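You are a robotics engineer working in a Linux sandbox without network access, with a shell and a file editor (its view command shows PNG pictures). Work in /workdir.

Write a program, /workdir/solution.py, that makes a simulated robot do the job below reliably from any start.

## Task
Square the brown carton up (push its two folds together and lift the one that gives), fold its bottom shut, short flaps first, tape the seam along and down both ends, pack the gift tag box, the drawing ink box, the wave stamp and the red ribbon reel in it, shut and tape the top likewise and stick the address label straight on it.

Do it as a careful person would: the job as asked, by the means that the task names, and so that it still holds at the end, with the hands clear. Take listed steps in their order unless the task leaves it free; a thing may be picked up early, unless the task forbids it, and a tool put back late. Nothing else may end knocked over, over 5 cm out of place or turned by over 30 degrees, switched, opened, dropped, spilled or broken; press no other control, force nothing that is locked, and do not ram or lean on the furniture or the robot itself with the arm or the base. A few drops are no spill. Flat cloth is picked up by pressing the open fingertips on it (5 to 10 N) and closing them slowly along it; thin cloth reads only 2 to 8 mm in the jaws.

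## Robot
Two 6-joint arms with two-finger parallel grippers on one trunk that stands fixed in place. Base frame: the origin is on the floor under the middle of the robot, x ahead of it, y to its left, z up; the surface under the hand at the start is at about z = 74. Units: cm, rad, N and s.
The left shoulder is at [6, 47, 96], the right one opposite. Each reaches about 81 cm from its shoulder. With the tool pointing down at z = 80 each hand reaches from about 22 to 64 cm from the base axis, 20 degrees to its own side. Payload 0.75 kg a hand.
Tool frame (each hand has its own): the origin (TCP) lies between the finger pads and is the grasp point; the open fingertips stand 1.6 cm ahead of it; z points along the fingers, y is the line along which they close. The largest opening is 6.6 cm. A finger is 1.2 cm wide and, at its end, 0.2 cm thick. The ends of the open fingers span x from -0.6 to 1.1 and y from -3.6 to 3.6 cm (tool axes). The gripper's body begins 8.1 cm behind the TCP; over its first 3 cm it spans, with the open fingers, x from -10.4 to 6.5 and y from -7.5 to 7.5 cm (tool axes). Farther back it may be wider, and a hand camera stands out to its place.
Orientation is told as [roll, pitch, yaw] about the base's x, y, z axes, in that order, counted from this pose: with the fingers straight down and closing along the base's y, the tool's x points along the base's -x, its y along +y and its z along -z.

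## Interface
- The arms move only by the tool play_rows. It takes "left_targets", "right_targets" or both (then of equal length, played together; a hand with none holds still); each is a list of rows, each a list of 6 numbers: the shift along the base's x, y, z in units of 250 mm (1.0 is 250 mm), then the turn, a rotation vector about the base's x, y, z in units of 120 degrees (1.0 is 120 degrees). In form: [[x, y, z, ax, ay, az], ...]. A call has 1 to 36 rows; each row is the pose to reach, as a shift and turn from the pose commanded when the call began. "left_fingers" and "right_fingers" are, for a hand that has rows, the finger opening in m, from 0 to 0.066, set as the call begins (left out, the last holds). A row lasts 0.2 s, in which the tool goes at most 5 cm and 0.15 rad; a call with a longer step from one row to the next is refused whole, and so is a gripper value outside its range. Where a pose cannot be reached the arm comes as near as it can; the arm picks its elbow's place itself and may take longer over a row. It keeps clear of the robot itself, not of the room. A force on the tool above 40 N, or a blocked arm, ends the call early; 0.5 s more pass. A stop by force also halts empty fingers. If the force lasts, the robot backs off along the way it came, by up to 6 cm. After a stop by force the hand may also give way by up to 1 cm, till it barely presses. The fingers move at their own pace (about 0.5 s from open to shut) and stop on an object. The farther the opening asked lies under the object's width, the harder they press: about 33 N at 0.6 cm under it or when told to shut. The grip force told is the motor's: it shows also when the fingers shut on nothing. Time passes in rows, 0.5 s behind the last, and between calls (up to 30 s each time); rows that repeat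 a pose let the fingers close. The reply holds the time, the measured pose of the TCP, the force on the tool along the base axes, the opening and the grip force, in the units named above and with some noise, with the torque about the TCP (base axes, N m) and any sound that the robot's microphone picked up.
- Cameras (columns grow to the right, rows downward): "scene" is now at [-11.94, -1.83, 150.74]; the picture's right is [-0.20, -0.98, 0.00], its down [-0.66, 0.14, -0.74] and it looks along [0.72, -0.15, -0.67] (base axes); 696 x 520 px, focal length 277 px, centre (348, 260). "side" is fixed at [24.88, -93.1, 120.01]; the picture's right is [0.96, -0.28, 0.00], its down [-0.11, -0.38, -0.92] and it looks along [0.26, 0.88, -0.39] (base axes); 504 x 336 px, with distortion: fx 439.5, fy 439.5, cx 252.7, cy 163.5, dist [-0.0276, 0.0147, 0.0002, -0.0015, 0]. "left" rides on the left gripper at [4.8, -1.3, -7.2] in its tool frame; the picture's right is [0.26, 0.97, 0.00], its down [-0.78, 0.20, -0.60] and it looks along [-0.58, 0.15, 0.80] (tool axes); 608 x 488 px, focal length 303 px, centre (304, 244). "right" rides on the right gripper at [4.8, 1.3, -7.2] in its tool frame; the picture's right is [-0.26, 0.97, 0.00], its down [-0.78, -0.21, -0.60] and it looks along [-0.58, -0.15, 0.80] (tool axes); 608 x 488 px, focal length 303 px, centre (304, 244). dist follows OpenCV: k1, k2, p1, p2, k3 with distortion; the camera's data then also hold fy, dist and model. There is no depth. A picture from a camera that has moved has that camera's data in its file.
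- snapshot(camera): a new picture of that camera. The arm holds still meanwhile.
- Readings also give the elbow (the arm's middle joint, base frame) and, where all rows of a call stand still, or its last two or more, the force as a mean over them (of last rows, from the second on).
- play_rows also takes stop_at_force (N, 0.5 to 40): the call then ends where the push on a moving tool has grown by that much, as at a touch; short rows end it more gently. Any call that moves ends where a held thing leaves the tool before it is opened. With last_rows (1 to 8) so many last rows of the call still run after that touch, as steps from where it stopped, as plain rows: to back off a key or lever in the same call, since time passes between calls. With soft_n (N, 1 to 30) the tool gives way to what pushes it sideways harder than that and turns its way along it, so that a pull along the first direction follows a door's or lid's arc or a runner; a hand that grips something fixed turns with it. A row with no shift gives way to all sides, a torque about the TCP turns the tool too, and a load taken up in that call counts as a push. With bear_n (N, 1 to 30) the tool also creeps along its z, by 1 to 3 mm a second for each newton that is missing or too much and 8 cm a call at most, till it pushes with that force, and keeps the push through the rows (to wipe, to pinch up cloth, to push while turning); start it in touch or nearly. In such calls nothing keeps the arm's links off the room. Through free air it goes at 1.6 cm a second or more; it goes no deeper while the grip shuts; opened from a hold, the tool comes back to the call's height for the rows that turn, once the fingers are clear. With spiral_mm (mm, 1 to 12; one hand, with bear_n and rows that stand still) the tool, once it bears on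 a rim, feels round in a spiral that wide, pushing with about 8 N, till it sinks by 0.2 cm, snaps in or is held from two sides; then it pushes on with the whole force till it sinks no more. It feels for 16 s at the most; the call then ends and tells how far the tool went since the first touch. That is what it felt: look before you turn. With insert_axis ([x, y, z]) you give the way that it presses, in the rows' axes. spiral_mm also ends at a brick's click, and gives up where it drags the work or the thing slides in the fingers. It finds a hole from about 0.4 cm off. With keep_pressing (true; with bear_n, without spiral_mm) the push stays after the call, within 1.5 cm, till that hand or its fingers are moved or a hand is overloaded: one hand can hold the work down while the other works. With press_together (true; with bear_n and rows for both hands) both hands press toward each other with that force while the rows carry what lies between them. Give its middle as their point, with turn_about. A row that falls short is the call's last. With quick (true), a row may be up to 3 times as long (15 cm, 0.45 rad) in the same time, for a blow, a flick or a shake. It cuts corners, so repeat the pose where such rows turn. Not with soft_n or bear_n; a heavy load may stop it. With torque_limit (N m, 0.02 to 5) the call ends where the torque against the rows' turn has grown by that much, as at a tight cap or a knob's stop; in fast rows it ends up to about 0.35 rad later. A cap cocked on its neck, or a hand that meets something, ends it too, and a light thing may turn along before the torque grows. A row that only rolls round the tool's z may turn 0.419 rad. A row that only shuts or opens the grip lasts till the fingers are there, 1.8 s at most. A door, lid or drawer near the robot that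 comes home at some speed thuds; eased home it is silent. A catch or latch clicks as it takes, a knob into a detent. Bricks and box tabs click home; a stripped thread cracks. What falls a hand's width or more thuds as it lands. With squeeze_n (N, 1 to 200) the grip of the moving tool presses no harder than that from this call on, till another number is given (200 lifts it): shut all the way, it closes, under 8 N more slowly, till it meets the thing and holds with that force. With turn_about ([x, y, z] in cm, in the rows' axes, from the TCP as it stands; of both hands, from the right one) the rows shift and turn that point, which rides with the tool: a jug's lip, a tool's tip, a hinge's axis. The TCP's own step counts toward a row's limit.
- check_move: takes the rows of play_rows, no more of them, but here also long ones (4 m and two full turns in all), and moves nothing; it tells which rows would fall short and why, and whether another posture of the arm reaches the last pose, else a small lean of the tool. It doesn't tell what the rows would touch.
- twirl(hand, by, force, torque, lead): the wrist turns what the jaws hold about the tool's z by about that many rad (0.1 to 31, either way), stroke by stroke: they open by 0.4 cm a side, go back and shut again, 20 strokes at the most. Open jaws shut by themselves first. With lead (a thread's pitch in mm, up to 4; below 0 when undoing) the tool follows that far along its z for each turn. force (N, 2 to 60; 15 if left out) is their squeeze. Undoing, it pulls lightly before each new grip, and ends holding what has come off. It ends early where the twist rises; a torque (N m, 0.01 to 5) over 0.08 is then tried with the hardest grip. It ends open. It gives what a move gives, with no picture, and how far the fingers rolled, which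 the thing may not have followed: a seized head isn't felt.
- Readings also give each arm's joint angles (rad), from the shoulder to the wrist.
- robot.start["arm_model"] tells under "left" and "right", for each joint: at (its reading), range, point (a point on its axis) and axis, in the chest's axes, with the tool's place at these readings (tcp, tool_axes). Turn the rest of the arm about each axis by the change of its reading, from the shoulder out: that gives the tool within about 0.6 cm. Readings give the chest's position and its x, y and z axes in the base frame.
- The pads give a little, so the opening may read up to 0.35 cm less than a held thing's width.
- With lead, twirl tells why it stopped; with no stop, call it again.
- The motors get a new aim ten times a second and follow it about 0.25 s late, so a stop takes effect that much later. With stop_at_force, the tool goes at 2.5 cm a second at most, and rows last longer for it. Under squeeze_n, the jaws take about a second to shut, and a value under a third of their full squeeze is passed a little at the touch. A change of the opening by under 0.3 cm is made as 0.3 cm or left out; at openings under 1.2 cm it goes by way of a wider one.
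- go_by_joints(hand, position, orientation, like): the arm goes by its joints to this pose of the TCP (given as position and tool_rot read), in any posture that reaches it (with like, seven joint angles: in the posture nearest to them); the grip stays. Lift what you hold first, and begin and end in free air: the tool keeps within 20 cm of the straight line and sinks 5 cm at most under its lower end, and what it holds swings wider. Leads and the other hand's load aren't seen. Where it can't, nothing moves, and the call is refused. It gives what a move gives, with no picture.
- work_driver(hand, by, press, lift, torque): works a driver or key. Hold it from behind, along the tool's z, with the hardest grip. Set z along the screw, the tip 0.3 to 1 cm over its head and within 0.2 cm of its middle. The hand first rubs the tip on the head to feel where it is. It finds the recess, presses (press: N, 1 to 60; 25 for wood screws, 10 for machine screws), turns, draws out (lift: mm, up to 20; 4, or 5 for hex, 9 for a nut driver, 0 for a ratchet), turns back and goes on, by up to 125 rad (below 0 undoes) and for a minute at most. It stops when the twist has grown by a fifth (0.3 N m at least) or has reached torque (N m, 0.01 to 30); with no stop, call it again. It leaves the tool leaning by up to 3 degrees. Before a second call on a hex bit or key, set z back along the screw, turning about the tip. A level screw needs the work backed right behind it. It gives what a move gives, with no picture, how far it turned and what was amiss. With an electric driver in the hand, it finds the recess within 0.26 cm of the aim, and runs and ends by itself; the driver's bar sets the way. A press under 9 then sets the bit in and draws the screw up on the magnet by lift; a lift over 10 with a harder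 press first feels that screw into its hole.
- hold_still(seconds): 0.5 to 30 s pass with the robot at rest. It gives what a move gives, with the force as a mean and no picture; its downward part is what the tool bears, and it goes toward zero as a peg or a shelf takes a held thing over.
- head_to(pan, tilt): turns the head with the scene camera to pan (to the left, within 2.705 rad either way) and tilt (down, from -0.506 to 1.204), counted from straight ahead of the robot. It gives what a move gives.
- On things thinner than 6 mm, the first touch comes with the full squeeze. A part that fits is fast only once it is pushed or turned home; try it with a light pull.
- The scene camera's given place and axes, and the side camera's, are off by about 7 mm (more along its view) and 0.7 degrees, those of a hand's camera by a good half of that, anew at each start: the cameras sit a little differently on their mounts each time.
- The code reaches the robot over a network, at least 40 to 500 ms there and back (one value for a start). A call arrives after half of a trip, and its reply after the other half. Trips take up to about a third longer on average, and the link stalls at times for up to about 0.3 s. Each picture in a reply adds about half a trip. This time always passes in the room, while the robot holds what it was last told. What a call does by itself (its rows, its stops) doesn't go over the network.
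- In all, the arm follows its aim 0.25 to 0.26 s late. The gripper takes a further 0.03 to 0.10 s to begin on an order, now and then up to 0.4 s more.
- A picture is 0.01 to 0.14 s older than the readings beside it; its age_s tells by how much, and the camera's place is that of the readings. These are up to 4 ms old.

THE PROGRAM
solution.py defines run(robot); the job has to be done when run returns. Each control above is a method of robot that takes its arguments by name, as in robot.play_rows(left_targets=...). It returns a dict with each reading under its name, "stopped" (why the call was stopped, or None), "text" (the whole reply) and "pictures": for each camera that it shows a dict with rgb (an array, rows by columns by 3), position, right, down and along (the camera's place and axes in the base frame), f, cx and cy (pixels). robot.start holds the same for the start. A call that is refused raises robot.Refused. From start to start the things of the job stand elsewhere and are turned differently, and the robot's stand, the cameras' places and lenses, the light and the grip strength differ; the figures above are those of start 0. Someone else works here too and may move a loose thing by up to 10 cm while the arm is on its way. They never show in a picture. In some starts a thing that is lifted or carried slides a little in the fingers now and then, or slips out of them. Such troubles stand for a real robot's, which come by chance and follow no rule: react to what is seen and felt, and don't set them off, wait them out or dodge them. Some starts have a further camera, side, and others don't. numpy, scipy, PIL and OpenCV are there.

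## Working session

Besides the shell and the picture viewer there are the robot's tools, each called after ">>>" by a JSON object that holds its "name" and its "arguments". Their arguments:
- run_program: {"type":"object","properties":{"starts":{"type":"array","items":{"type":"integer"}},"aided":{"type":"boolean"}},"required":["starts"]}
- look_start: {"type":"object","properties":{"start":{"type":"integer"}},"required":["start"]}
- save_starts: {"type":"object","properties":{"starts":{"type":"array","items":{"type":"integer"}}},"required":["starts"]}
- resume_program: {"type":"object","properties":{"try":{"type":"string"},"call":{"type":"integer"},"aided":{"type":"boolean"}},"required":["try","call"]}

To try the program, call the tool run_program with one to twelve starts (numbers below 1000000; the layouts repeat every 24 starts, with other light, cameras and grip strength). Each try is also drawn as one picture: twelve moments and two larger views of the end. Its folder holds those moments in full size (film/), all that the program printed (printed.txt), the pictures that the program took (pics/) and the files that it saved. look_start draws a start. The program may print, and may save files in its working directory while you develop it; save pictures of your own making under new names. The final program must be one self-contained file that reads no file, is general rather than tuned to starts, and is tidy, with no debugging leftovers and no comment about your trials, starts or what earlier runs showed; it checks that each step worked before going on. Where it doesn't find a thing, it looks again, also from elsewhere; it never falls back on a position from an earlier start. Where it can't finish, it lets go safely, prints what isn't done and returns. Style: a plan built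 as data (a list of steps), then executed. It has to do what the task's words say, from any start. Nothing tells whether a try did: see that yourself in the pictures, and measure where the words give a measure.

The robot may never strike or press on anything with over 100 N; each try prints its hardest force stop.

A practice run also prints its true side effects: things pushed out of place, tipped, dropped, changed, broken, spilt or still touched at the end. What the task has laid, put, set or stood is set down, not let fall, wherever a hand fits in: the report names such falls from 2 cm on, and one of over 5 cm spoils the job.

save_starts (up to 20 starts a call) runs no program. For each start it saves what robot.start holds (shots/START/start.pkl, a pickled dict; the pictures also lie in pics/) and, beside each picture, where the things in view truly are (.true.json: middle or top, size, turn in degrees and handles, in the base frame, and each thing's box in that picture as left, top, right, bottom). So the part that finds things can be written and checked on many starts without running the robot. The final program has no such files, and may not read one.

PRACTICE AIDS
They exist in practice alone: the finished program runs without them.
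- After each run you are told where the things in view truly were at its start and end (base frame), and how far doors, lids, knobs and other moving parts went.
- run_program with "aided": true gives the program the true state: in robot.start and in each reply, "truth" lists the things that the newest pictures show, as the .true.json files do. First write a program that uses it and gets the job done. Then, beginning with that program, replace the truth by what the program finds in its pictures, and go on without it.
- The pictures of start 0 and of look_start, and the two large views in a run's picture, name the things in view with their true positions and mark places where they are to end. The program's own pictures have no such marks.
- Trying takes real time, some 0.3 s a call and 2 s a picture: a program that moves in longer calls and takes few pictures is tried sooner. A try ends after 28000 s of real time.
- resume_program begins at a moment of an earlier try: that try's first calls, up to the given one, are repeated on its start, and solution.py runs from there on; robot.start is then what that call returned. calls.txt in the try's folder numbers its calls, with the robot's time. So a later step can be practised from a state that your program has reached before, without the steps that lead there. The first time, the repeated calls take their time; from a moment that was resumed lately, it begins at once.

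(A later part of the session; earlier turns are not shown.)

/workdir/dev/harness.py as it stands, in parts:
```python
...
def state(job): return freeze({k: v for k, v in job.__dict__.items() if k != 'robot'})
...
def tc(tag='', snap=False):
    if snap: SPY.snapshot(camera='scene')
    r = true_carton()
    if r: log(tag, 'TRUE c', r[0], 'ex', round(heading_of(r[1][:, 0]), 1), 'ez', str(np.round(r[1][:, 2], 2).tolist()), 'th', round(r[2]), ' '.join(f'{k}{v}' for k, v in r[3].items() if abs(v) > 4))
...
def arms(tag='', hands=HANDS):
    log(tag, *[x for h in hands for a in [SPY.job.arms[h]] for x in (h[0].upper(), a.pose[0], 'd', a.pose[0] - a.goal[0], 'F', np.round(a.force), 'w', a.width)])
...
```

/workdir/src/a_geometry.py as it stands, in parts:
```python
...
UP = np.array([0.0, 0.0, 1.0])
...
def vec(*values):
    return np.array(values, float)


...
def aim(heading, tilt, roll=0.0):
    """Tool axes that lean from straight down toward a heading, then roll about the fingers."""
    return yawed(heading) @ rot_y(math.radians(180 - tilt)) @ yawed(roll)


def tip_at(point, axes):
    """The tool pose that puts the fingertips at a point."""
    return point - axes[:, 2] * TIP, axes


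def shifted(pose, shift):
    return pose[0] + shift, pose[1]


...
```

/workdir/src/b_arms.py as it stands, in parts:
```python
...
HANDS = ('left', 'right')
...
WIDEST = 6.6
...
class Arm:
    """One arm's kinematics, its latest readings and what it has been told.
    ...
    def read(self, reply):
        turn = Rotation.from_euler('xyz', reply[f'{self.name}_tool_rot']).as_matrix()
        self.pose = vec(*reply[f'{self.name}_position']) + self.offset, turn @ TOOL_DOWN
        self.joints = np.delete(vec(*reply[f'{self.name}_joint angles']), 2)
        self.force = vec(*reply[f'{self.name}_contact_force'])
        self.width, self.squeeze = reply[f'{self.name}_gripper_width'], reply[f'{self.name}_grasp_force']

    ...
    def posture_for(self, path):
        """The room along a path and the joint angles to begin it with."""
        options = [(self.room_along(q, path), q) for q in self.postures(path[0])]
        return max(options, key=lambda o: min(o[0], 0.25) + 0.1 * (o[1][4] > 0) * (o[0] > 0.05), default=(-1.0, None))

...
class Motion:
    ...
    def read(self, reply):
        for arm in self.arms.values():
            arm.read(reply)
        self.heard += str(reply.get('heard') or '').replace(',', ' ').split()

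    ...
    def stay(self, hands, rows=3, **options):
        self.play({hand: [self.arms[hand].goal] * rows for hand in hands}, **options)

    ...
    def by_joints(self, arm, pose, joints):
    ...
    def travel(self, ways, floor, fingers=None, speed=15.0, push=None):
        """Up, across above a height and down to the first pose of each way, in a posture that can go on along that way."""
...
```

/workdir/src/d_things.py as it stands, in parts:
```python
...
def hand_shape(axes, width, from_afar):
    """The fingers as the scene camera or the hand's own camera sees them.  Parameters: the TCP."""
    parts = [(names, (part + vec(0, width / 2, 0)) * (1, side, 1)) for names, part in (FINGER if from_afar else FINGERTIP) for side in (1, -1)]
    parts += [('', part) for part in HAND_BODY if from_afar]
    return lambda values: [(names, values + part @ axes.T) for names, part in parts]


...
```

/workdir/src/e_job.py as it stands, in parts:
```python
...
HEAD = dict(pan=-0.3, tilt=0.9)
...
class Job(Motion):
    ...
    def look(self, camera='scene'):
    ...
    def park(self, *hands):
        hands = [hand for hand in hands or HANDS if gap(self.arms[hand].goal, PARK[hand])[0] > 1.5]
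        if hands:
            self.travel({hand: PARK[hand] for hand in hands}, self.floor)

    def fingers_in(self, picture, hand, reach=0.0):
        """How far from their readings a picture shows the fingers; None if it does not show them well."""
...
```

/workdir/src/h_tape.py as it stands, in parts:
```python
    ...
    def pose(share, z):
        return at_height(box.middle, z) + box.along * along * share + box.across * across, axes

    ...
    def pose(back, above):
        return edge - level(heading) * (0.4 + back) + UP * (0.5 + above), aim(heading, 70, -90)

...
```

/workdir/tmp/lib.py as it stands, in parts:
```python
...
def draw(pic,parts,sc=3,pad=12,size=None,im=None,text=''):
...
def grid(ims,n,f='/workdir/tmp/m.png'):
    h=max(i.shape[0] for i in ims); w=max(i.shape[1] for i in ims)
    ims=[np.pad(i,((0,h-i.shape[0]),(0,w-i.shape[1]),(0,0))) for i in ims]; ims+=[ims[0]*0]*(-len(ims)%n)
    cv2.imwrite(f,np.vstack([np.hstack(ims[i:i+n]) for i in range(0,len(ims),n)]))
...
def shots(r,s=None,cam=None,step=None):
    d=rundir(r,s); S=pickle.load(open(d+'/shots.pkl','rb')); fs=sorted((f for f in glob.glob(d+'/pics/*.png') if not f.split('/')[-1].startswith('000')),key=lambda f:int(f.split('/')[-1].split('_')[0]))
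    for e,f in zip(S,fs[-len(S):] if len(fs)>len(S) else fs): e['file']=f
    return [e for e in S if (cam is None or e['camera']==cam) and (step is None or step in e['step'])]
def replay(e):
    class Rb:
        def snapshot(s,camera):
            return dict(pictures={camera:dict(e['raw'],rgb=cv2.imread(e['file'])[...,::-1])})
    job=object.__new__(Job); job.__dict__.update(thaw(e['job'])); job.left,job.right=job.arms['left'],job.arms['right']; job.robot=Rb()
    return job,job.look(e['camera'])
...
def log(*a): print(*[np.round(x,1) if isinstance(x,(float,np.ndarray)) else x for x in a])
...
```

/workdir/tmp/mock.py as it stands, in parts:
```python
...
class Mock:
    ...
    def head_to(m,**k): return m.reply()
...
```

```bash
cd /workdir; cat src/z_plan.py; cat dev/harness.py; cat b.sh tmp/l.sh
```

```text
# ---------------------------------------------------------------- the plan

ATTEMPTS = 4
PLAN = [
    ('sight the cameras', sight_cameras),
    ('find the things', survey),
    ('move the tape gun aside', park_gun),
    ('move the near goods aside', move_aside, ('right',)),
    ('lay the flat carton out', lay_out_carton),
    ('move the other goods aside', move_aside, HANDS),
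    ('square the carton up', square_carton),
    ('stand it on its top flaps', stand_up),
    ('turn its ends to the hands', bring_box, -14.5, -70, 1),
    ('fold the short bottom flaps', fold_short_flaps),
    ('turn its sides to the hands', bring_box, -9, -29, 1),
    ('fold the long bottom flaps', fold_long_flaps),
    ('tape the bottom', tape_seam),
    ('lay the tape gun aside', park_gun),
    ('check the bottom tape', check_tape, park_gun),
    ('slide the carton between the hands', slide_box, -15, -3),
    ('turn it over', turn_over),
    ('spread its long flaps', spread_flaps),
    ('pack the gift tag box', pack, GIFT, 4.7, 2.8, 25, 2),
    ('pack the drawing ink box', pack, INK, 0, -3.7, 0, 0),
    ('pack the wave stamp', pack, STAMP, -4, 2.8, -22, 0),
    ('pack the red ribbon reel', pack, REEL, 0, 3.2, 0, 0),
    ('turn its ends to the hands again', bring_box, -14.5, 110, 3),
    ('fold the short top flaps', fold_short_flaps),
    ('turn its sides to the hands again', bring_box, -9, -29, 1),
    ('fold the long top flaps', fold_long_flaps),
    ('tape the top', tape_seam),
    ('put the tape gun back', return_gun),
    ('check the top tape', check_tape, return_gun),
    ('slide the carton away from the label feeder', drag_box, -16, -29),
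    ('take the address label', take_label),
    ('lay the label on the top', lay_label),
    ('press the label down', press_label),
    ('check the label with the hands clear', check_label),
]


def note_loss(job, hand):
    """What a hand held has slipped out: it is to be looked for."""
    arm = job.arms[hand]
    if job.held[hand]:
        job.places[job.held[hand][0]] = None
    else:
        job.gun = vec(*(arm.pose[0] - gun_axes(job) @ job.gun_hold[0])[:2], heading_of(gun_axes(job)[:, 0]))
    arm.load = job.held[hand] = None


def recover(job):
    """Let go of the carton, bring both hands into free air and set down the goods that they hold."""
    job.stay(HANDS, 4, push=dict.fromkeys(HANDS, NONE))
    for hand, arm in job.arms.items():
        arm.bearing = NONE
        if arm.load is not None and arm.width < 1.2:
            note_loss(job, hand)
        if arm.load is None and arm.width > 0.1 and arm.squeeze > 4:
            job.grip(hand, arm.width + 1.5)
        if arm.load is None and arm.goal[0][2] < job.floor:
            job.shift(hand, UP * 2 - arm.goal[1][:, 2] * 2, speed=6)
    job.lift(HANDS, job.floor + 2)
    for hand, arm in job.arms.items():
        job.by_joints(arm, shifted(arm.pose, UP), arm.joints)
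        if job.held[hand]:
            set_down(job, hand)


def leave_off(job):
    if job.right.load is not None:
        return_gun(job)
    job.park()


def attempt(job, what, act, *arguments):
    try:
        act(job, *arguments)
        return True
    except (Trouble, job.robot.Refused) as trouble:
        print(f'Trouble in "{what}": {trouble}')
        return False


def execute(job, plan):
    for number, step in enumerate(plan):
        for _ in range(ATTEMPTS):
            if attempt(job, *step):
                break
            any(attempt(job, 'recover', recover) for _ in range(ATTEMPTS))
        else:
            attempt(job, 'leave off', leave_off)
            print('Not done:', '; '.join(what for what, *_ in plan[number:]))
            return
    print('All steps are done.')


def run(robot):
    execute(Job(robot), PLAN)


# ================= DEV HARNESS =================
import glob, pickle, os, traceback
np.set_printoptions(precision=1, suppress=True, linewidth=170)
STOP = None; FROM = None; EXTRA = None; QUIET = True
def freeze(o):
    if isinstance(o, Goods): return ('#goods', o.name)
    if isinstance(o, dict): return ('#dict', [(freeze(k), freeze(v)) for k, v in o.items()])
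    if isinstance(o, (list, tuple, set)): return ('#' + type(o).__name__, [freeze(v) for v in o])
    if type(o).__name__ in globals() and hasattr(o, '__dict__'): return ('#obj', type(o).__name__, freeze(o.__dict__))
    return o
def thaw(o):
    if not isinstance(o, tuple): return o
    if o[0] == '#goods': return next(g for g in globals().values() if isinstance(g, Goods) and g.name == o[1])
    if o[0] == '#dict': return {thaw(k): thaw(v) for k, v in o[1]}
    if o[0] == '#obj':
        x = object.__new__(globals()[o[1]]); x.__dict__.update(thaw(o[2])); return x
    return {'#list': list, '#tuple': tuple, '#set': set}[o[0]](thaw(v) for v in o[1])
class Spy:
    def __init__(s, robot):
        s.r = robot; s.start = robot.start; s.Refused = robot.Refused; s.n = 0; s.t = robot.start['t']; s.pics = 0
        s.truth = {t['name']: t for t in robot.start.get('truth', [])}; s.fresh = {}; s.shots = []; s.job = None; s.step = ''; s.pending = None
    def __getattr__(s, name):
        def call(**k):
            if s.pending:
                n, st, hs = s.pending; s.pending = None
                open('trace.txt', 'a').write(re.sub(r' +', ' ', f'{n} {s.t:.0f} ' + '>'.join(st[-3:]) + ''.join(f' {h[0].upper()} {a.goal[0]} d{a.pose[0] - a.goal[0]} F{np.round(a.force)} w{a.width}' for h in hs for a in [s.job.arms[h]])).replace('[ ', '[').replace('. ', ' ').replace('.]', ']') + '\n')
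            r = getattr(s.r, name)(**k); s.n += 1; s.t = r.get('t', s.t)
            if name == 'play_rows':
                s.pending = (s.n, [f.name for f in traceback.extract_stack()[:-1] if f.name not in ('go', 'run', 'execute', '<module>', '_run_code', '_run_module_as_main', 'play', '_play_till_stop', 'call')], [h for h in HANDS if h + '_targets' in k])
            if r.get('stopped'): log('STOP', r['stopped'][:120])
            odd = [x for x in r if not x.startswith(('left_', 'right_', 'chest', 'head')) and not x.startswith(('stops so', 'stopped in', 'taken')) and 'joints allow' not in x and x not in ('t', 'stopped', 'text', 'pictures', 'truth', 'heard')]
            if odd: log('ODD', s.n, name, {x: str(r[x])[:150] for x in odd})
            open('text.txt', 'a').write(f'#{s.n} {name} ' + r.get('text', '')[:1500] + '\n')
            if r.get('heard') and 'rip' not in r['heard'] or 'snap' in str(r.get('heard')): log('heard', r['heard'])
            if name == 'snapshot':
                s.pics += 1; s.fresh = {t['name']: t for t in r.get('truth', [])}; s.truth.update(s.fresh)
                raw = {a: b for a, b in r['pictures'][k['camera']].items() if a != 'rgb'}
                s.shots.append(dict(n=s.n, t=s.t, step=s.step, camera=k['camera'], raw=raw, truth=s.fresh, job=state(s.job)))
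                pickle.dump(s.shots, open('shots.pkl', 'wb'))
            return r
        return call
def state(job): return freeze({k: v for k, v in job.__dict__.items() if k != 'robot'})
def log(*a):
    t = ' '.join([f'{SPY.t:.0f}'] + [str(np.round(x, 1) if isinstance(x, (float, np.ndarray)) else x) for x in a])
    t = re.sub(r' +', ' ', t).replace('[ ', '[').replace(' ]', ']')
    open('log.txt', 'a').write(t + '\n')
    if not QUIET: print(t)
def true_carton(T=None):
    T = {k[13:]: v for k, v in (SPY.fresh if T is None else T).items() if k.startswith('brown carton')}
    a = [T[k]['now'] for k in ('left wall', 'right wall') if k in T] + [180 - T[k]['now'] for k in ('back wall',) if k in T]
    th = math.radians(a[0]) if a else math.pi / 2
    e = vec(math.cos(th), -math.sin(th), 0); n = vec(math.sin(th), math.cos(th), 0)
    mid = {'front': -7 * e + vec(0, .175, 0), 'back': 7 * e - vec(0, .175, 0), 'left': vec(-10, 0, 0) - .175 * n, 'right': vec(10, 0, 0) + .175 * n}
    P = []
    for k, t in T.items():
        w = k.split()
        if k == '': P.append((mid['front'], t['centre']))
        elif k.endswith('wall'): P.append((mid[w[0]], t['centre']))
        elif k.endswith('flap'): P.append((mid[w[0]] + UP * (5.07 if w[0] in ('front', 'back') else 4.68) * (1 if w[1] == 'top' else -1), t['pivot']))
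    if len(P) < 3: return None
    A = np.array([p[0] for p in P]); B = np.array([p[1] for p in P], float)
    K = Rotation.align_vectors(B - B.mean(0), A - A.mean(0))[0].as_matrix(); c = B.mean(0) - K @ A.mean(0)
    return c, K, math.degrees(th), {''.join(x[0] for x in k.split()[:2]): round(t['now']) for k, t in sorted(T.items()) if k.endswith('flap')}
def tc(tag='', snap=False):
    if snap: SPY.snapshot(camera='scene')
    r = true_carton()
    if r: log(tag, 'TRUE c', r[0], 'ex', round(heading_of(r[1][:, 0]), 1), 'ez', str(np.round(r[1][:, 2], 2).tolist()), 'th', round(r[2]), ' '.join(f'{k}{v}' for k, v in r[3].items() if abs(v) > 4))
def ti(name):
    t = SPY.fresh.get(name)
    return (vec(*t['centre']), t['yaw'], t.get('tilt')) if t else None
def true_gun(T, near):
    t = T.get('blue tape gun')
    if not t: return None
    H = vec(*t['handles'][0]); d = vec(*t['centre']) - H
    def res(x):
        G = exp_rot(x)
        return [*(G @ vec(9.37, 1.8, 0) - d) * 5, math.degrees(math.acos(np.clip(G[2, 2], -1, 1))) - t['tilt'], wrap(heading_of(G[:, 0]) - t['yaw']) * math.hypot(G[0, 0], G[1, 0]) * .5]
    return H, exp_rot(least_squares(res, log_rot(near)).x)
def tg(*fit):
    job = SPY.job; box = job.box; G = job.right.pose[1] @ job.gun_hold[1].T; t = true_gun(SPY.fresh, G); c = true_carton(); B = np.array([box.along, box.across, UP])
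    o = ['gun est', B @ (on_gun(job, ROLLER) - box.top), 'bank', round(math.degrees(G[2, 2]))]
    if t and c:
        ex = c[1][:, 0] * np.sign(c[1][:, 0] @ box.along); B = np.array([ex, np.cross(UP, ex), UP])
        o += ['TRUE', B @ (t[0] + t[1] @ ROLLER - c[0] - UP * 5.25), 'bank', round(math.degrees(t[1][2, 2])), 'yaw', round(math.degrees(t[1][:, 2] @ ex)), 'lean', round(math.degrees(math.atan2(t[1][:, 0] @ ex, -t[1][2, 0])))]
    log(*o, 'F', np.round(B @ job.right.force), *fit)
def arms(tag='', hands=HANDS):
    log(tag, *[x for h in hands for a in [SPY.job.arms[h]] for x in (h[0].upper(), a.pose[0], 'd', a.pose[0] - a.goal[0], 'F', np.round(a.force), 'w', a.width)])
def run(robot):
    global SPY
    SPY = Spy(robot); job = SPY.job = Job(SPY); first = 0; saved = []
    if robot.start['t'] > 0:
        for f in sorted(glob.glob('/workdir/runs/*/steps.pkl'), reverse=True):
            hit = [e for e in pickle.load(open(f, 'rb')) if -6 < e['t'] - SPY.t < 0.06 and all(norm(e['p'][h] - thaw(e['job'])['arms'][h].offset - job.arms[h].pose[0]) < 0.2 for h in HANDS)]
            if hit:
                e = hit[-1]
                if FROM: e = ([x for x in hit if x['next'] == FROM] or hit)[0]
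                job.__dict__.update(thaw(e['job'])); job.left, job.right = job.arms['left'], job.arms['right']; SPY.n = e['n']
                for a in job.arms.values():
                    for k, v in Arm(a.name).__dict__.items(): a.__dict__.setdefault(k, v)
                name = FROM or e['next']; first = [p[0] for p in PLAN].index(name) if name else len(PLAN); print('resumed', f[14:17], name); break
        else: print('NO STATE'); return
    def wrapped(i, what, act):
        def go(job, *a):
            SPY.step = what
            try: act(job, *a)
            except (Trouble, robot.Refused) as e:
                log('TROUBLE in', what, ':', str(e)[:150], [f.name + ':' + str(f.lineno) for f in traceback.extract_tb(e.__traceback__)[1:4]]); raise
            saved.append(dict(t=SPY.t, n=SPY.n, p={h: job.arms[h].pose[0] for h in HANDS}, job=state(job), next=PLAN[i + 1][0] if i + 1 < len(PLAN) else None))
            pickle.dump(saved, open('steps.pkl', 'wb')); log(f'#{SPY.n} {what}')
        return go
    last = [p[0] for p in PLAN].index(STOP) + 1 if STOP else len(PLAN)
    execute(job, [(p[0], wrapped(i, p[0], p[1]), *p[2:]) for i, p in enumerate(PLAN)][first:last])
    if EXTRA and 'hands clear' in SPY.step: EXTRA(job)
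    print('pictures', SPY.pics, 'last step:', SPY.step, SPY.n)
def inspect(job):
    b = job.box
    if b is None: return
    try:
        for hand, pose in (('right', (b.top + b.along * 16 + UP * 12 - b.across * 6, aim(b.heading + 150, 15))), ('right', (b.top - b.along * 3 + UP * 13, aim(b.heading + 60, 5)))):
            job.travel({hand: pose}, job.floor, {hand: WIDEST}); job.look(hand); log('label', ti('address label')); tc()
        job.park()
    except Trouble as e: log('inspect', e)
#!/bin/bash
# b.sh            final build;   b.sh 'python config'   dev build
cd /workdir
cat src/*.py > solution.py
if [ $# -gt 0 ]; then cat dev/harness.py >> solution.py; for a in "$@"; do if [ -f "$a" ]; then cat "$a" >> solution.py; else echo "$a" >> solution.py; fi; done; fi
python3 -c "exec(compile(open('/workdir/solution.py').read(),'solution.py','exec'))" && wc -l solution.py
#!/bin/bash
# l.sh [dir]  condensed log
d=${1:-$(ls -d /workdir/runs/* | tail -1)}
grep -v ' part \| fingers ' $d/log.txt | awk '/ stage /{s=$3" "$4" "$5" w"$7" h"$8; next} {if(s){print $0" <"s; s=""} else print}' | cut -c1-170
```

```bash
cd /workdir; ls runs | tail -14; for s in 0 8 5 19; do echo == $s; cut -c1-200 runs/080_start$s/log.txt | head -40; done; cat tmp/lib.py tmp/s.py; nproc
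```

```text
076_start16
077_start16
078_start16
079_start16
080_start0
080_start1
080_start10
080_start14
080_start19
080_start2
080_start3
080_start4
080_start5
080_start8
== 0
10 fingers left [0.2 0.3 0.] 96 96 72
10 fingers right [0.6 -0.4 0.] 96 100 72
15 fingers left [-0.5 0. 0.4] 94 96
15 fingers right [0. -0.3 0.] 100 96
15 offsets [0.2 0.3 0.] [0.6 -0.4 0.] mounts [0.4 -0.2 -0.5] [-0. -0.3 -0.]
15 #9 sight the cameras
15 distance [-1.1 0.3 1.3] 0.9
15 #11 find the things
23 TROUBLE in move the tape gun aside : the right arm cannot follow its path at [51. -53. 87.] ['park_gun:1301', 'take_gun:1268', 'travel:452']
29 TROUBLE in move the tape gun aside : the right arm cannot follow its path at [51. -53. 87.] ['park_gun:1301', 'take_gun:1268', 'travel:452']
35 TROUBLE in move the tape gun aside : the right arm cannot follow its path at [51. -53. 87.] ['park_gun:1301', 'take_gun:1268', 'travel:452']
41 TROUBLE in move the tape gun aside : the right arm cannot follow its path at [51. -53. 87.] ['park_gun:1301', 'take_gun:1268', 'travel:452']
== 8
9 fingers left [-1.1 -0.9 0.] 83 89 70
9 fingers right [-0. -1.2 0.] 94 86 81
13 fingers left [-0.6 0.5 0.6] 100 95
13 fingers right [-0.5 0.2 0.] 95 95
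13 offsets [-1.1 -0.9 0.] [-0. -1.2 0.] mounts [0.6 0.1 -0.8] [0.5 0.2 -0.2]
13 #9 sight the cameras
13 distance [0.3 -0.1 -0.4] 0.9
13 #11 find the things
13 TROUBLE in move the tape gun aside : the right hand cannot reach [48. -53. 84.] ['park_gun:1301', 'take_gun:1268', 'travel:441']
18 TROUBLE in move the tape gun aside : the right hand cannot reach [48. -53. 84.] ['park_gun:1301', 'take_gun:1268', 'travel:441']
21 TROUBLE in move the tape gun aside : the right hand cannot reach [48. -53. 84.] ['park_gun:1301', 'take_gun:1268', 'travel:441']
24 TROUBLE in move the tape gun aside : the right hand cannot reach [48. -53. 84.] ['park_gun:1301', 'take_gun:1268', 'travel:441']
== 5
9 fingers left [-1.6 0.3 0.] 72 86 62
9 fingers right [-2.6 2.8 0.] 64 62 63
11 fingers left [-1.7 0.2 0.] 70 84 59
11 fingers right [-2.9 2.6 0.] 56 63 62
13 fingers left [-1.8 0.2 0.] 68 85 58
13 fingers right [-3.1 2.4 0.] 58 61 61
13 TROUBLE in sight the cameras : the scene camera does not show the fingers ['sight_cameras:909']
21 fingers left [-1.6 0.3 0.] 72 84 63
21 fingers right [-2.6 2.8 0.] 62 63 64
24 fingers left [-1.7 0.2 0.] 70 83 59
24 fingers right [-2.9 2.7 0.] 55 65 59
26 fingers left [-1.8 0.2 0.] 69 85 58
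26 fingers right [-3.1 2.4 0.] 58 62 61
26 TROUBLE in sight the cameras : the scene camera does not show the fingers ['sight_cameras:909']
34 fingers left [-1.6 0.3 0.] 72 88 62
34 fingers right [-2.6 2.8 0.] 62 65 63
36 fingers left [-1.7 0.2 0.] 70 83 59
36 fingers right [-2.9 2.7 0.] 56 64 59
38 fingers left [-1.8 0.2 0.] 68 81 57
38 fingers right [-3.1 2.4 0.] 58 62 61
38 TROUBLE in sight the cameras : the scene camera does not show the fingers ['sight_cameras:909']
47 fingers left [-1.6 0.3 0.] 70 88 61
47 fingers right [-2.5 2.7 0.] 62 62 62
49 fingers left [-1.7 0.2 0.] 70 85 58
49 fingers right [-2.9 2.7 0.] 55 68 59
51 fingers left [-1.8 0.2 0.] 67 87 58
51 fingers right [-3.1 2.4 0.] 57 62 61
51 TROUBLE in sight the cameras : the scene camera does not show the fingers ['sight_cameras:909']
== 19
9 fingers left [-0.8 -0.3 0.] 94 100 67
9 fingers right [2.2 -3.3 0.] 70 88 70
11 fingers left [-0.6 -0.5 0.] 93 100 60
11 fingers right [2.3 -3.3 0.] 71 84 68
13 fingers left [-0.5 -0.6 0.] 93 100 60
13 fingers right [2.4 -3. 0.] 66 100 64
13 TROUBLE in sight the cameras : the scene camera does not show the fingers ['sight_cameras:909']
21 fingers left [-0.7 -0.3 0.] 89 100 64
21 fingers right [2.1 -3.2 0.] 72 100 69
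24 fingers left [-0.6 -0.5 0.] 93 100 62
24 fingers right [2.3 -3.1 0.] 72 98 67
26 fingers left [-0.5 -0.6 0.] 93 100 60
26 fingers right [2.4 -3.1 0.] 69 96 63
26 TROUBLE in sight the cameras : the scene camera does not show the fingers ['sight_cameras:909']
34 fingers left [-0.7 -0.3 0.] 91 100 64
34 fingers right [2.2 -3.2 0.] 73 87 70
36 fingers left [-0.6 -0.5 0.] 91 100 60
36 fingers right [2.3 -3.1 0.] 71 89 68
38 fingers left [-0.5 -0.6 0.] 93 100 60
38 fingers right [2.4 -3.1 0.] 67 95 64
38 TROUBLE in sight the cameras : the scene camera does not show the fingers ['sight_cameras:909']
47 fingers left [-0.8 -0.3 0.] 91 100 64
47 fingers right [2.2 -3.2 0.] 70 89 69
49 fingers left [-0.6 -0.5 0.] 95 100 61
49 fingers right [2.3 -3.2 0.] 69 86 67
51 fingers left [-0.5 -0.6 0.] 93 100 59
51 fingers right [2.4 -3.1 0.] 69 95 64
51 TROUBLE in sight the cameras : the scene camera does not show the fingers ['sight_cameras:909']
import glob,json,pickle,time,sys
for f in sorted(glob.glob('/workdir/src/*.py')): exec(compile(open(f).read(),f,'exec'))
np.set_printoptions(precision=2,suppress=True,linewidth=170)
def load(png):
    j=json.load(open(png[:-4]+'.json')); j['rgb']=cv2.imread(png)[...,::-1]; return j
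def truth(s):
    T={}
    for f in glob.glob(f'/workdir/shots/{s}/pics/*.true.json'):
        t=json.load(open(f))
        for e in (t if isinstance(t,list) else t.get('things',t)): T[e['name']]=e
    return T
def draw(pic,parts,sc=3,pad=12,size=None,im=None,text=''):
    px=np.vstack([pic.project(p) for _,p in parts]); lo=np.floor(px.min(0)-pad).astype(int); hi=np.ceil(px.max(0)+pad).astype(int)
    if size:
        m=(lo+hi)//2; r=int((hi-lo).max()/2); lo=m-r; hi=m+r; sc=size/(2*r)
    src=(pic.rgb if im is None else np.dstack([im*255]*3))[...,::-1]
    M=np.float32([[sc,0,(-lo[0])*sc],[0,sc,(-lo[1])*sc]]); o=cv2.warpAffine(np.ascontiguousarray(src),M,(size,size) if size else tuple(((hi-lo)*sc).astype(int)),flags=cv2.INTER_CUBIC)
    o=(255*(o.clip(0,255)/255)**.75).astype(np.uint8)
    for n,rows in outline_samples(pic,parts).items():
        P=px[rows[:,0].astype(int)]*(1-rows[:,2:3])+px[rows[:,1].astype(int)]*rows[:,2:3]
        for p in P: cv2.circle(o,tuple(((p-lo)*sc).round().astype(int).tolist()),0 if size and size<200 else 1,(255,0,255),-1)
    cv2.putText(o,text,(2,11),0,.38,(0,255,255),1)
    return o
def grid(ims,n,f='/workdir/tmp/m.png'):
    h=max(i.shape[0] for i in ims); w=max(i.shape[1] for i in ims)
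    ims=[np.pad(i,((0,h-i.shape[0]),(0,w-i.shape[1]),(0,0))) for i in ims]; ims+=[ims[0]*0]*(-len(ims)%n)
    cv2.imwrite(f,np.vstack([np.hstack(ims[i:i+n]) for i in range(0,len(ims),n)]))
exec(open('/workdir/dev/harness.py').read())
def rundir(r,s=None):
    L=sorted(glob.glob('/workdir/runs/%s_start%s'%('*' if r=='l' else '%03d'%int(r),'*' if s is None else s)))
    return L[-1]
def shots(r,s=None,cam=None,step=None):
    d=rundir(r,s); S=pickle.load(open(d+'/shots.pkl','rb')); fs=sorted((f for f in glob.glob(d+'/pics/*.png') if not f.split('/')[-1].startswith('000')),key=lambda f:int(f.split('/')[-1].split('_')[0]))
    for e,f in zip(S,fs[-len(S):] if len(fs)>len(S) else fs): e['file']=f
    return [e for e in S if (cam is None or e['camera']==cam) and (step is None or step in e['step'])]
def replay(e):
    class Rb:
        def snapshot(s,camera):
            return dict(pictures={camera:dict(e['raw'],rgb=cv2.imread(e['file'])[...,::-1])})
    job=object.__new__(Job); job.__dict__.update(thaw(e['job'])); job.left,job.right=job.arms['left'],job.arms['right']; job.robot=Rb()
    return job,job.look(e['camera'])
def tc(*a,**k): pass
def log(*a): print(*[np.round(x,1) if isinstance(x,(float,np.ndarray)) else x for x in a])
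np.set_printoptions(precision=2)
import sys
exec(open('/workdir/tmp/lib.py').read())
# s.py run start t0 t1 cols size radius [cams]
r,s,t0,t1,cols,size,rad=sys.argv[1],None if sys.argv[2]=='-' else int(sys.argv[2]),*map(int,sys.argv[3:8])
ims=[]
for e in shots(r,s):
    if not t0<=round(e['t'])<=t1 or (len(sys.argv)>8 and e['camera'] not in sys.argv[8]): continue
    job,pic=replay(e); raw=cv2.imread(e['file'])
    if e['camera']=='scene':
        c=job.box.middle+UP*4 if job.box else vec(45,-15,80)
        m=pic.project(c); r_=rad*pic.focal/norm(c-pic.eye); lo=m-r_; sc=size/2/r_
        o=cv2.warpAffine(raw,np.float32([[sc,0,-lo[0]*sc],[0,sc,-lo[1]*sc]]),(size,size),flags=cv2.INTER_CUBIC if sc>1 else cv2.INTER_AREA)
    else: o=cv2.resize(cv2.rotate(raw,cv2.ROTATE_180),(size,size*488//608),interpolation=cv2.INTER_AREA)
    o=(255*(o/255.)**.7).astype(np.uint8); cv2.putText(o,str(round(e['t'])),(2,12),0,.45,(0,255,255),1); ims.append(o)
grid(ims,cols); print(len(ims))
2
```

```bash
cd /workdir; cat > tmp/a1.py <<'E'
exec(open('/workdir/tmp/lib.py').read())
ims=[]
for s in (5,19,0,8):
    e=shots(80,s,'scene')[0]; job,pic=replay(e)
    for h in HANDS:
        a=job.arms[h]; off=job.fingers_in(pic,h,5)
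        sh=hand_shape(a.pose[1],a.width,True)
        o=draw(pic,sh(a.pose[0]+(off if off is not None else 0))[:4],size=300,pad=30,text=f'{s} {h}')
        ims.append(o)
grid(ims,4)
E
python3 tmp/a1.py
```

```text
   fingers left [-1.6  0.3  0. ] 72 86 62
   fingers right [-2.6  2.8  0. ] 64 62 63
   fingers left [-0.8 -0.3  0. ] 94 100 67
   fingers right [ 2.2 -3.3  0. ] 70 88 70
   fingers left [0.2 0.3 0. ] 96 96 72
   fingers right [ 0.6 -0.4  0. ] 96 100 72
   fingers left [-1.1 -0.9  0. ] 83 89 70
   fingers right [-0.  -1.2  0. ] 94 86 81
```

View /workdir/tmp/m.png

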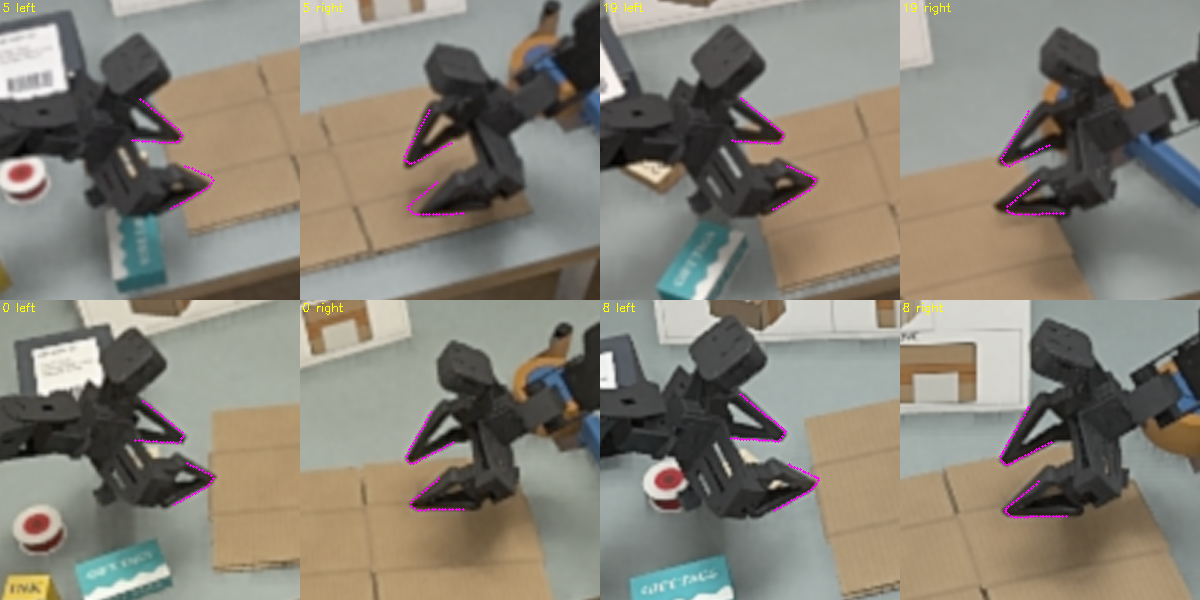

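```bash
cd /workdir; ls -lt tmp | head -70; ls dev; ls *.md 2>/dev/null; grep -l "PnP\|pnp" -r tmp/*.py dev 2>/dev/null
```

```text
total 1524
-rw-r--r-- 1 agent agent 795209 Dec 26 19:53 m.png
-rw-r--r-- 1 agent agent    370 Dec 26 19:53 a1.py
-rw-r--r-- 1 agent agent   2288 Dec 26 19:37 t.py
-rw-r--r-- 1 agent agent   1114 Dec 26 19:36 t11.py
-rw-r--r-- 1 agent agent   3232 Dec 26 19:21 mock.py
-rw-r--r-- 1 agent agent    227 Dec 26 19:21 t10.py
-rw-r--r-- 1 agent agent    890 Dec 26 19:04 t9.py
-rw-r--r-- 1 agent agent   2799 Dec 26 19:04 lib.py
-rw-r--r-- 1 agent agent   1925 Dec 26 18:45 e.py
-rw-r--r-- 1 agent agent    472 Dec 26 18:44 g3.py
-rwxr-xr-x 1 agent agent    228 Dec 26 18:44 l.sh
-rw-r--r-- 1 agent agent    327 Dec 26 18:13 g2.py
-rw-r--r-- 1 agent agent    360 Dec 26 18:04 g1.py
-rw-r--r-- 1 agent agent    634 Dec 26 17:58 a.py
-rw-r--r-- 1 agent agent    950 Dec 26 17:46 s.py
-rw-r--r-- 1 agent agent    700 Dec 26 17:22 fv.py
-rw-r--r-- 1 agent agent    530 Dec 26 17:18 t1.py
-rw-r--r-- 1 agent agent    908 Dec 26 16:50 t2.py
-rw-r--r-- 1 agent agent    325 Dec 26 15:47 sub.py
-rw-r--r-- 1 agent agent    309 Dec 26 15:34 x.py
-rw-r--r-- 1 agent agent   1134 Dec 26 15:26 t8.py
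-rw-r--r-- 1 agent agent   1295 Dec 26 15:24 t7.py
-rw-r--r-- 1 agent agent   1546 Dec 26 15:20 t6.py
-rw-r--r-- 1 agent agent    901 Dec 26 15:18 t5.py
-rw-r--r-- 1 agent agent 630202 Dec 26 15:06 m2.png
-rw-r--r-- 1 agent agent    500 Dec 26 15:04 t4.py
-rw-r--r-- 1 agent agent    356 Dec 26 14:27 t3.py
-rw-r--r-- 1 agent agent    809 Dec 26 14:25 ortho.py
-rw-r--r-- 1 agent agent   1480 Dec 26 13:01 lay.py
-rw-r--r-- 1 agent agent   1136 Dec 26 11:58 v.py
-rw-r--r-- 1 agent agent   2413 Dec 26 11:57 camfit.py
-rw-r--r-- 1 agent agent    789 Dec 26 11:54 up.py
-rw-r--r-- 1 agent agent    781 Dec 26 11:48 mont.py
-rw-r--r-- 1 agent agent    548 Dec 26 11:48 summ.py
harness.py
old
```

```bash
cd /workdir; python3 - <<'E'
exec(open('/workdir/tmp/lib.py').read())
e=shots(80,1,'left')[0]
print(e['raw'])
for k,t in e['truth'].items(): print(t)
E
```

```text
{'position': array([ 25.12,  28.38, 108.71]), 'right': array([ 0.27,  0.96, -0.07]), 'down': array([ 0.62, -0.12,  0.78]), 'along': array([ 0.74, -0.25, -0.62]), 'f': 303.3, 'cx': 304.0, 'cy': 244.0, 'age_s': 0.041}
{'name': 'brown carton', 'centre': [50.2, -20.8, 74.2], 'size': [20.0, 10.1, 0.4], 'yaw': -111.0, 'tilt': 0, 'foot_top_z': [74.0, 74.3]}
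{'name': 'gift tag box', 'centre': [40.3, 7.9, 75.5], 'size': [9.0, 5.2, 3.0], 'yaw': -90.0, 'tilt': 0, 'foot_top_z': [74.0, 77.0]}
{'name': 'brown carton inside', 'top': [46.1, -19.2, 81.3], 'size': [18.8, 12.8], 'yaw': -111.0}
{'name': 'drawing ink box', 'centre': [45.8, -5.0, 76.7], 'size': [4.2, 4.2, 5.5], 'yaw': -5.0, 'tilt': 0, 'foot_top_z': [74.0, 79.5]}
{'name': 'wave stamp', 'centre': [62.5, -5.3, 75.3], 'size': [6.4, 4.0, 2.7], 'yaw': -18.0, 'tilt': 0, 'foot_top_z': [74.0, 76.7]}
{'name': 'red ribbon reel', 'centre': [49.1, 6.2, 75.2], 'size': [5.2, 5.2, 2.4], 'yaw': 113.0, 'tilt': 0, 'foot_top_z': [74.0, 76.4]}
{'name': 'address label', 'centre': [62.4, 7.8, 81.5], 'size': [7.6, 11.4, 0.0], 'yaw': -85.0, 'tilt': 0, 'foot_top_z': [81.4, 81.6]}
{'name': 'brown carton right bottom flap', 'centre': [36.3, -33.6, 74.4], 'handles': [[34.6, -30.6, 74.3]], 'moves': 'turns', 'axis': [0.37, 0.93, -0.03], 'pivot': [39.7, -34.9, 74.4], 'now': -0.0, 'shut_open': [90.0, 0.0]}
{'name': 'brown carton back wall', 'centre': [45.1, -33.8, 75.1], 'moves': 'turns', 'axis': [-0.93, 0.37, 0.0], 'pivot': [41.4, -43.2, 74.9], 'now': 178.0, 'shut_open': [90.0, 0.0]}
{'name': 'brown carton back bottom flap', 'centre': [37.1, -30.7, 75.1], 'handles': [[33.4, -32.7, 75.1]], 'moves': 'turns', 'axis': [-0.37, -0.93, 0.0], 'pivot': [40.4, -32.0, 75.1], 'now': 0.0, 'shut_open': [90.0, 0.0]}
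{'name': 'blue tape gun', 'centre': [55.4, -56.1, 76.9], 'size': [30.7, 12.5, 5.8], 'yaw': 11.0, 'tilt': 0, 'foot_top_z': [74.0, 79.8], 'handles': [[46.5, -59.6, 76.9]]}
{'name': 'brown carton back top flap', 'centre': [53.1, -37.0, 75.1], 'handles': [[55.7, -38.0, 75.1]], 'moves': 'turns', 'axis': [0.37, 0.93, 0.0], 'pivot': [49.8, -35.7, 75.1], 'now': 0.0, 'shut_open': [90.0, 0.0]}
{'name': 'brown carton front bottom flap', 'centre': [42.2, -17.7, 74.2], 'handles': [[40.8, -13.7, 74.2]], 'moves': 'turns', 'axis': [0.37, 0.93, 0.0], 'pivot': [45.5, -19.0, 74.2], 'now': 0.0, 'shut_open': [90.0, 0.0]}
```

```bash
cd /workdir; cat > dev/calib.py <<'E'
POSES = [
 (((43,-4,88),(-75,50,0)), ((43,-26,88),(75,50,0))),
 (((40,10,90),(-40,12,0)), ((38,-24,90),(20,10,0))),
 (((45,-3,88),(-82,43,-90)), ((43,-28,90),(108,42,-90))),
 (((45,-3,90),(-85,72,0)), ((45,-27,90),(88,75,0))),
 (((48,10,92),(0,70,-90)), ((44,-38,90),(20,35,180))),
 (((36,14,92),(-10,20,0)), ((48,-18,90),(35,30,0))),
 (((42,-10,92),(-57,45,0)), ((36,-42,92),(40,15,0))),
 (((36,12,92),(-60,0,0)), ((46,-12,92),(60,45,0))),
 (((52,8,90),(-50,35,0)), ((36,-28,92),(60,-10,0))),
 (((34,0,90),(-20,30,0)), ((36,-22,90),(-20,25,0))),
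]
def collect(job):
    job.robot.head_to(**HEAD)
    for arm in job.arms.values():
        job.by_joints(arm, shifted(arm.pose, UP), arm.joints)
    job.park(); job.look(); job.look('left'); job.look('right')
    for pair in POSES:
        try:
            job.travel({h: tip_at(vec(*p), aim(*a)) for h, (p, a) in zip(HANDS, pair)}, 85, dict.fromkeys(HANDS, WIDEST))
            job.stay(HANDS, 2)
            job.look(); job.look('left'); job.look('right')
        except Trouble as e: log('T', e)
    job.park()
PLAN[:] = [('collect', collect)]
E
cat tmp/mock.py | head -60; cat > tmp/a2.py <<'E'
exec(open('/workdir/tmp/lib.py').read())
PLAN=[]
exec(open('/workdir/dev/calib.py').read())
for pair in POSES:
    print([ (round(Arm(h).posture_for([tip_at(vec(*p), aim(*a))])[0],2), Arm(h).posture_for([tip_at(vec(*p), aim(*a))])[1]) for h,(p,a) in zip(HANDS,pair)])
E
python3 tmp/a2.py
```

```text
exec(open('/workdir/tmp/lib.py').read())
class Refused(Exception): pass
DENSE=np.vstack([cuboid(np.linspace(-10.4,3,6),(-2.5,0,2.5),(-10,-13.5)),cuboid((-3,3),(-3,3),np.linspace(-10,-30,8)),cuboid((-2.2,2.2),np.linspace(-8,8,7),(-9.5,))])
class Mock:
    """kinematics only"""
    Refused=Refused
    def __init__(m,s):
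        m.start=pickle.load(open(f'/workdir/shots/{s}/start.pkl','rb')); m.r=dict(m.start); m.A={h:Arm(h) for h in HANDS}; m.t=0; m.calls=0; m.gbj=0; m.cmd={}
        for h,a in m.A.items(): a.read(m.start); m.cmd[h]=a.pose
        m.width=lambda h,w: w; m.least=9
    def reply(m):
        m.calls+=1
        for h,a in m.A.items():
            m.r[h+'_position']=a.pose[0]; m.r[h+'_tool_rot']=Rotation.from_matrix(a.pose[1]@TOOL_DOWN).as_euler('xyz'); m.r[h+'_joint angles']=np.insert(a.joints,2,0)
        m.r['t']=m.t; return dict(m.r)
    def play_rows(m,**k):
        for h,a in m.A.items():
            if h+'_targets' in k:
                p,R=m.cmd[h]; last=(p,R)
                for row in k[h+'_targets']:
                    pose=(p+vec(*row[:3])*25,exp_rot(vec(*row[3:])*math.pi/1.5)@R); g=gap(last,pose); assert g[0]<=5 and g[1]<=.15,g; last=pose
                    q=a.nearest(pose,a.joints)
                    if q is None or min((q-LOW_STOPS+vec(0,0,.15,0,0,0)).min(),(HIGH_STOPS-q).min())<0: raise Trouble(f'MOCK limit {h} {pose[0]} {q}')
                    a.joints=q; w=norm(a.chain(q)[2]-a.shoulder); rm=np.minimum(q-LOW_STOPS,HIGH_STOPS-q); kk=rm.argmin()
                    if getattr(m,'blocks',None):
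                        c=clearance(pose[0]+np.vstack([hand_points(m.r[h+'_gripper_width']),DENSE])@pose[1].T,m.blocks)
                        if c<m.clear: m.clear=c; m.cwhere=(h,np.round(pose[0]).tolist())
                    if rm[kk]<m.least: m.least=rm[kk]; m.where=(h,int(kk)+1,np.round(pose[0]).tolist(),round(w,1))
                a.pose=m.cmd[h]=pose; n=len(k[h+'_targets'])
                if h+'_fingers' in k: m.r[h+'_gripper_width']=m.width(h,k[h+'_fingers']*100)
        m.t+=n*.2+.7; return m.reply()
    def go_by_joints(m,hand,position,orientation,like):
        a=m.A[hand]; a.pose=m.cmd[hand]=(vec(*position),Rotation.from_euler('xyz',orientation).as_matrix()@TOOL_DOWN); a.joints=a.nearest(a.pose,np.delete(like,2)); m.gbj+=1; m.t+=3; return m.reply()
    def head_to(m,**k): return m.reply()
    def hold_still(m,seconds): m.t+=seconds; return m.reply()
_c=Arm.commands
def _cmd(s,path,push):
    rows=_c(s,path,push); return [(shifted(p,s.trim),r[1]) for p,r in zip(path,rows)]
Arm.commands=_cmd
Job.look=lambda job,camera='scene': None
Job.settle=lambda *a,**k: None
def mockjob(s):
    global SPY
    m=Mock(s); job=Job(m); T=truth(s); SPY=m; m.fresh={}; m.job=job
    job.edge=front_edge(Picture(m.start['pictures']['scene'])); job.edge=min(job.edge,35)
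    job.places={g:vec(*T[g.name]['centre'][:2],T[g.name]['yaw'],TABLE) for g in GOODS}
    t=T.get('address label',dict(centre=[62,9],yaw=-90)); job.label=vec(*t['centre'][:2],t['yaw']+90,LABEL_HEIGHT)
    c,K,_,_=true_carton(T); job.tube=vec(*(c+K[:,0]*-7)[:2],heading_of(K[:,0])+90,2)
    t=T.get('blue tape gun'); job.gun=vec(*t['handles'][0][:2],t['yaw']) if t else vec(46,-54,10)
    return job,m
[(0.61, array([ 0.82,  0.61,  1.5 ,  1.04,  0.43, -1.33])), (0.93, array([ 0.15,  0.23,  2.16,  1.28,  0.82, -2.12]))]
[(0.81, array([ 0.84,  0.41,  1.5 , -0.03,  1.03,  0.16])), (1.11, array([ 0.65,  0.11,  1.94, -0.06,  0.92,  0.34]))]
[(0.54, array([0.76, 0.68, 1.29, 0.74, 0.68, 0.43])), (0.43, array([0.13, 0.37, 1.76, 0.76, 1.28, 2.63]))]
[(0.52, array([ 0.67,  0.7 ,  1.54,  1.8 ,  0.79, -2.2 ])), (0.59, array([-0.02,  0.51,  1.97,  1.42,  1.36, -2.46]))]
[(0.55, array([ 1.04,  0.52,  1.76, -1.63,  0.95, -2.5 ])), (0.36, array([ 0.18, -0.09,  2.33,  0.33,  0.31,  2.69]))]
[(1.03, array([ 0.95,  0.19,  1.79, -0.3 ,  0.93,  0.93])), (0.94, array([ 0.6 ,  0.28,  1.8 ,  0.01,  0.54, -0.01]))]
[(0.55, array([ 1.01,  0.67,  1.19, -0.02,  0.5 ,  0.03])), (0.83, array([ 0.05, -0.23,  2.27,  0.2 ,  0.89, -0.75]))]
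[(0.82, array([ 0.86,  0.4 ,  1.44,  0.  ,  1.31, -0.19])), (0.96, array([ 0.59,  0.27,  1.87,  0.88,  0.41, -1.17]))]
[(0.69, array([ 0.66,  0.53,  1.42,  0.22,  0.6 , -0.35])), (0.85, array([ 0.61,  0.17,  1.78, -0.08,  1.35, -0.42]))]
[(0.75, array([ 1.18,  0.47,  1.48, -0.5 ,  0.88,  1.09])), (1.1, array([ 0.92,  0.12,  1.99, -0.52,  0.96,  1.55]))]
```

```bash
cd /workdir; python3 - <<'E'
p='dev/harness.py'; s=open(p).read()
s=s.replace("def state(job):","_print = print\ndef print(*a):\n    _print(' '.join(map(str, a))[:110])\ndef state(job):")
open(p,'w').write(s)
p='tmp/lib.py'; s=open(p).read()
s=s.replace("def tc(*a,**k): pass","print=_print\ndef tc(*a,**k): pass")
open(p,'w').write(s)
E
./b.sh dev/calib.py
```

```text
2387 solution.py
```

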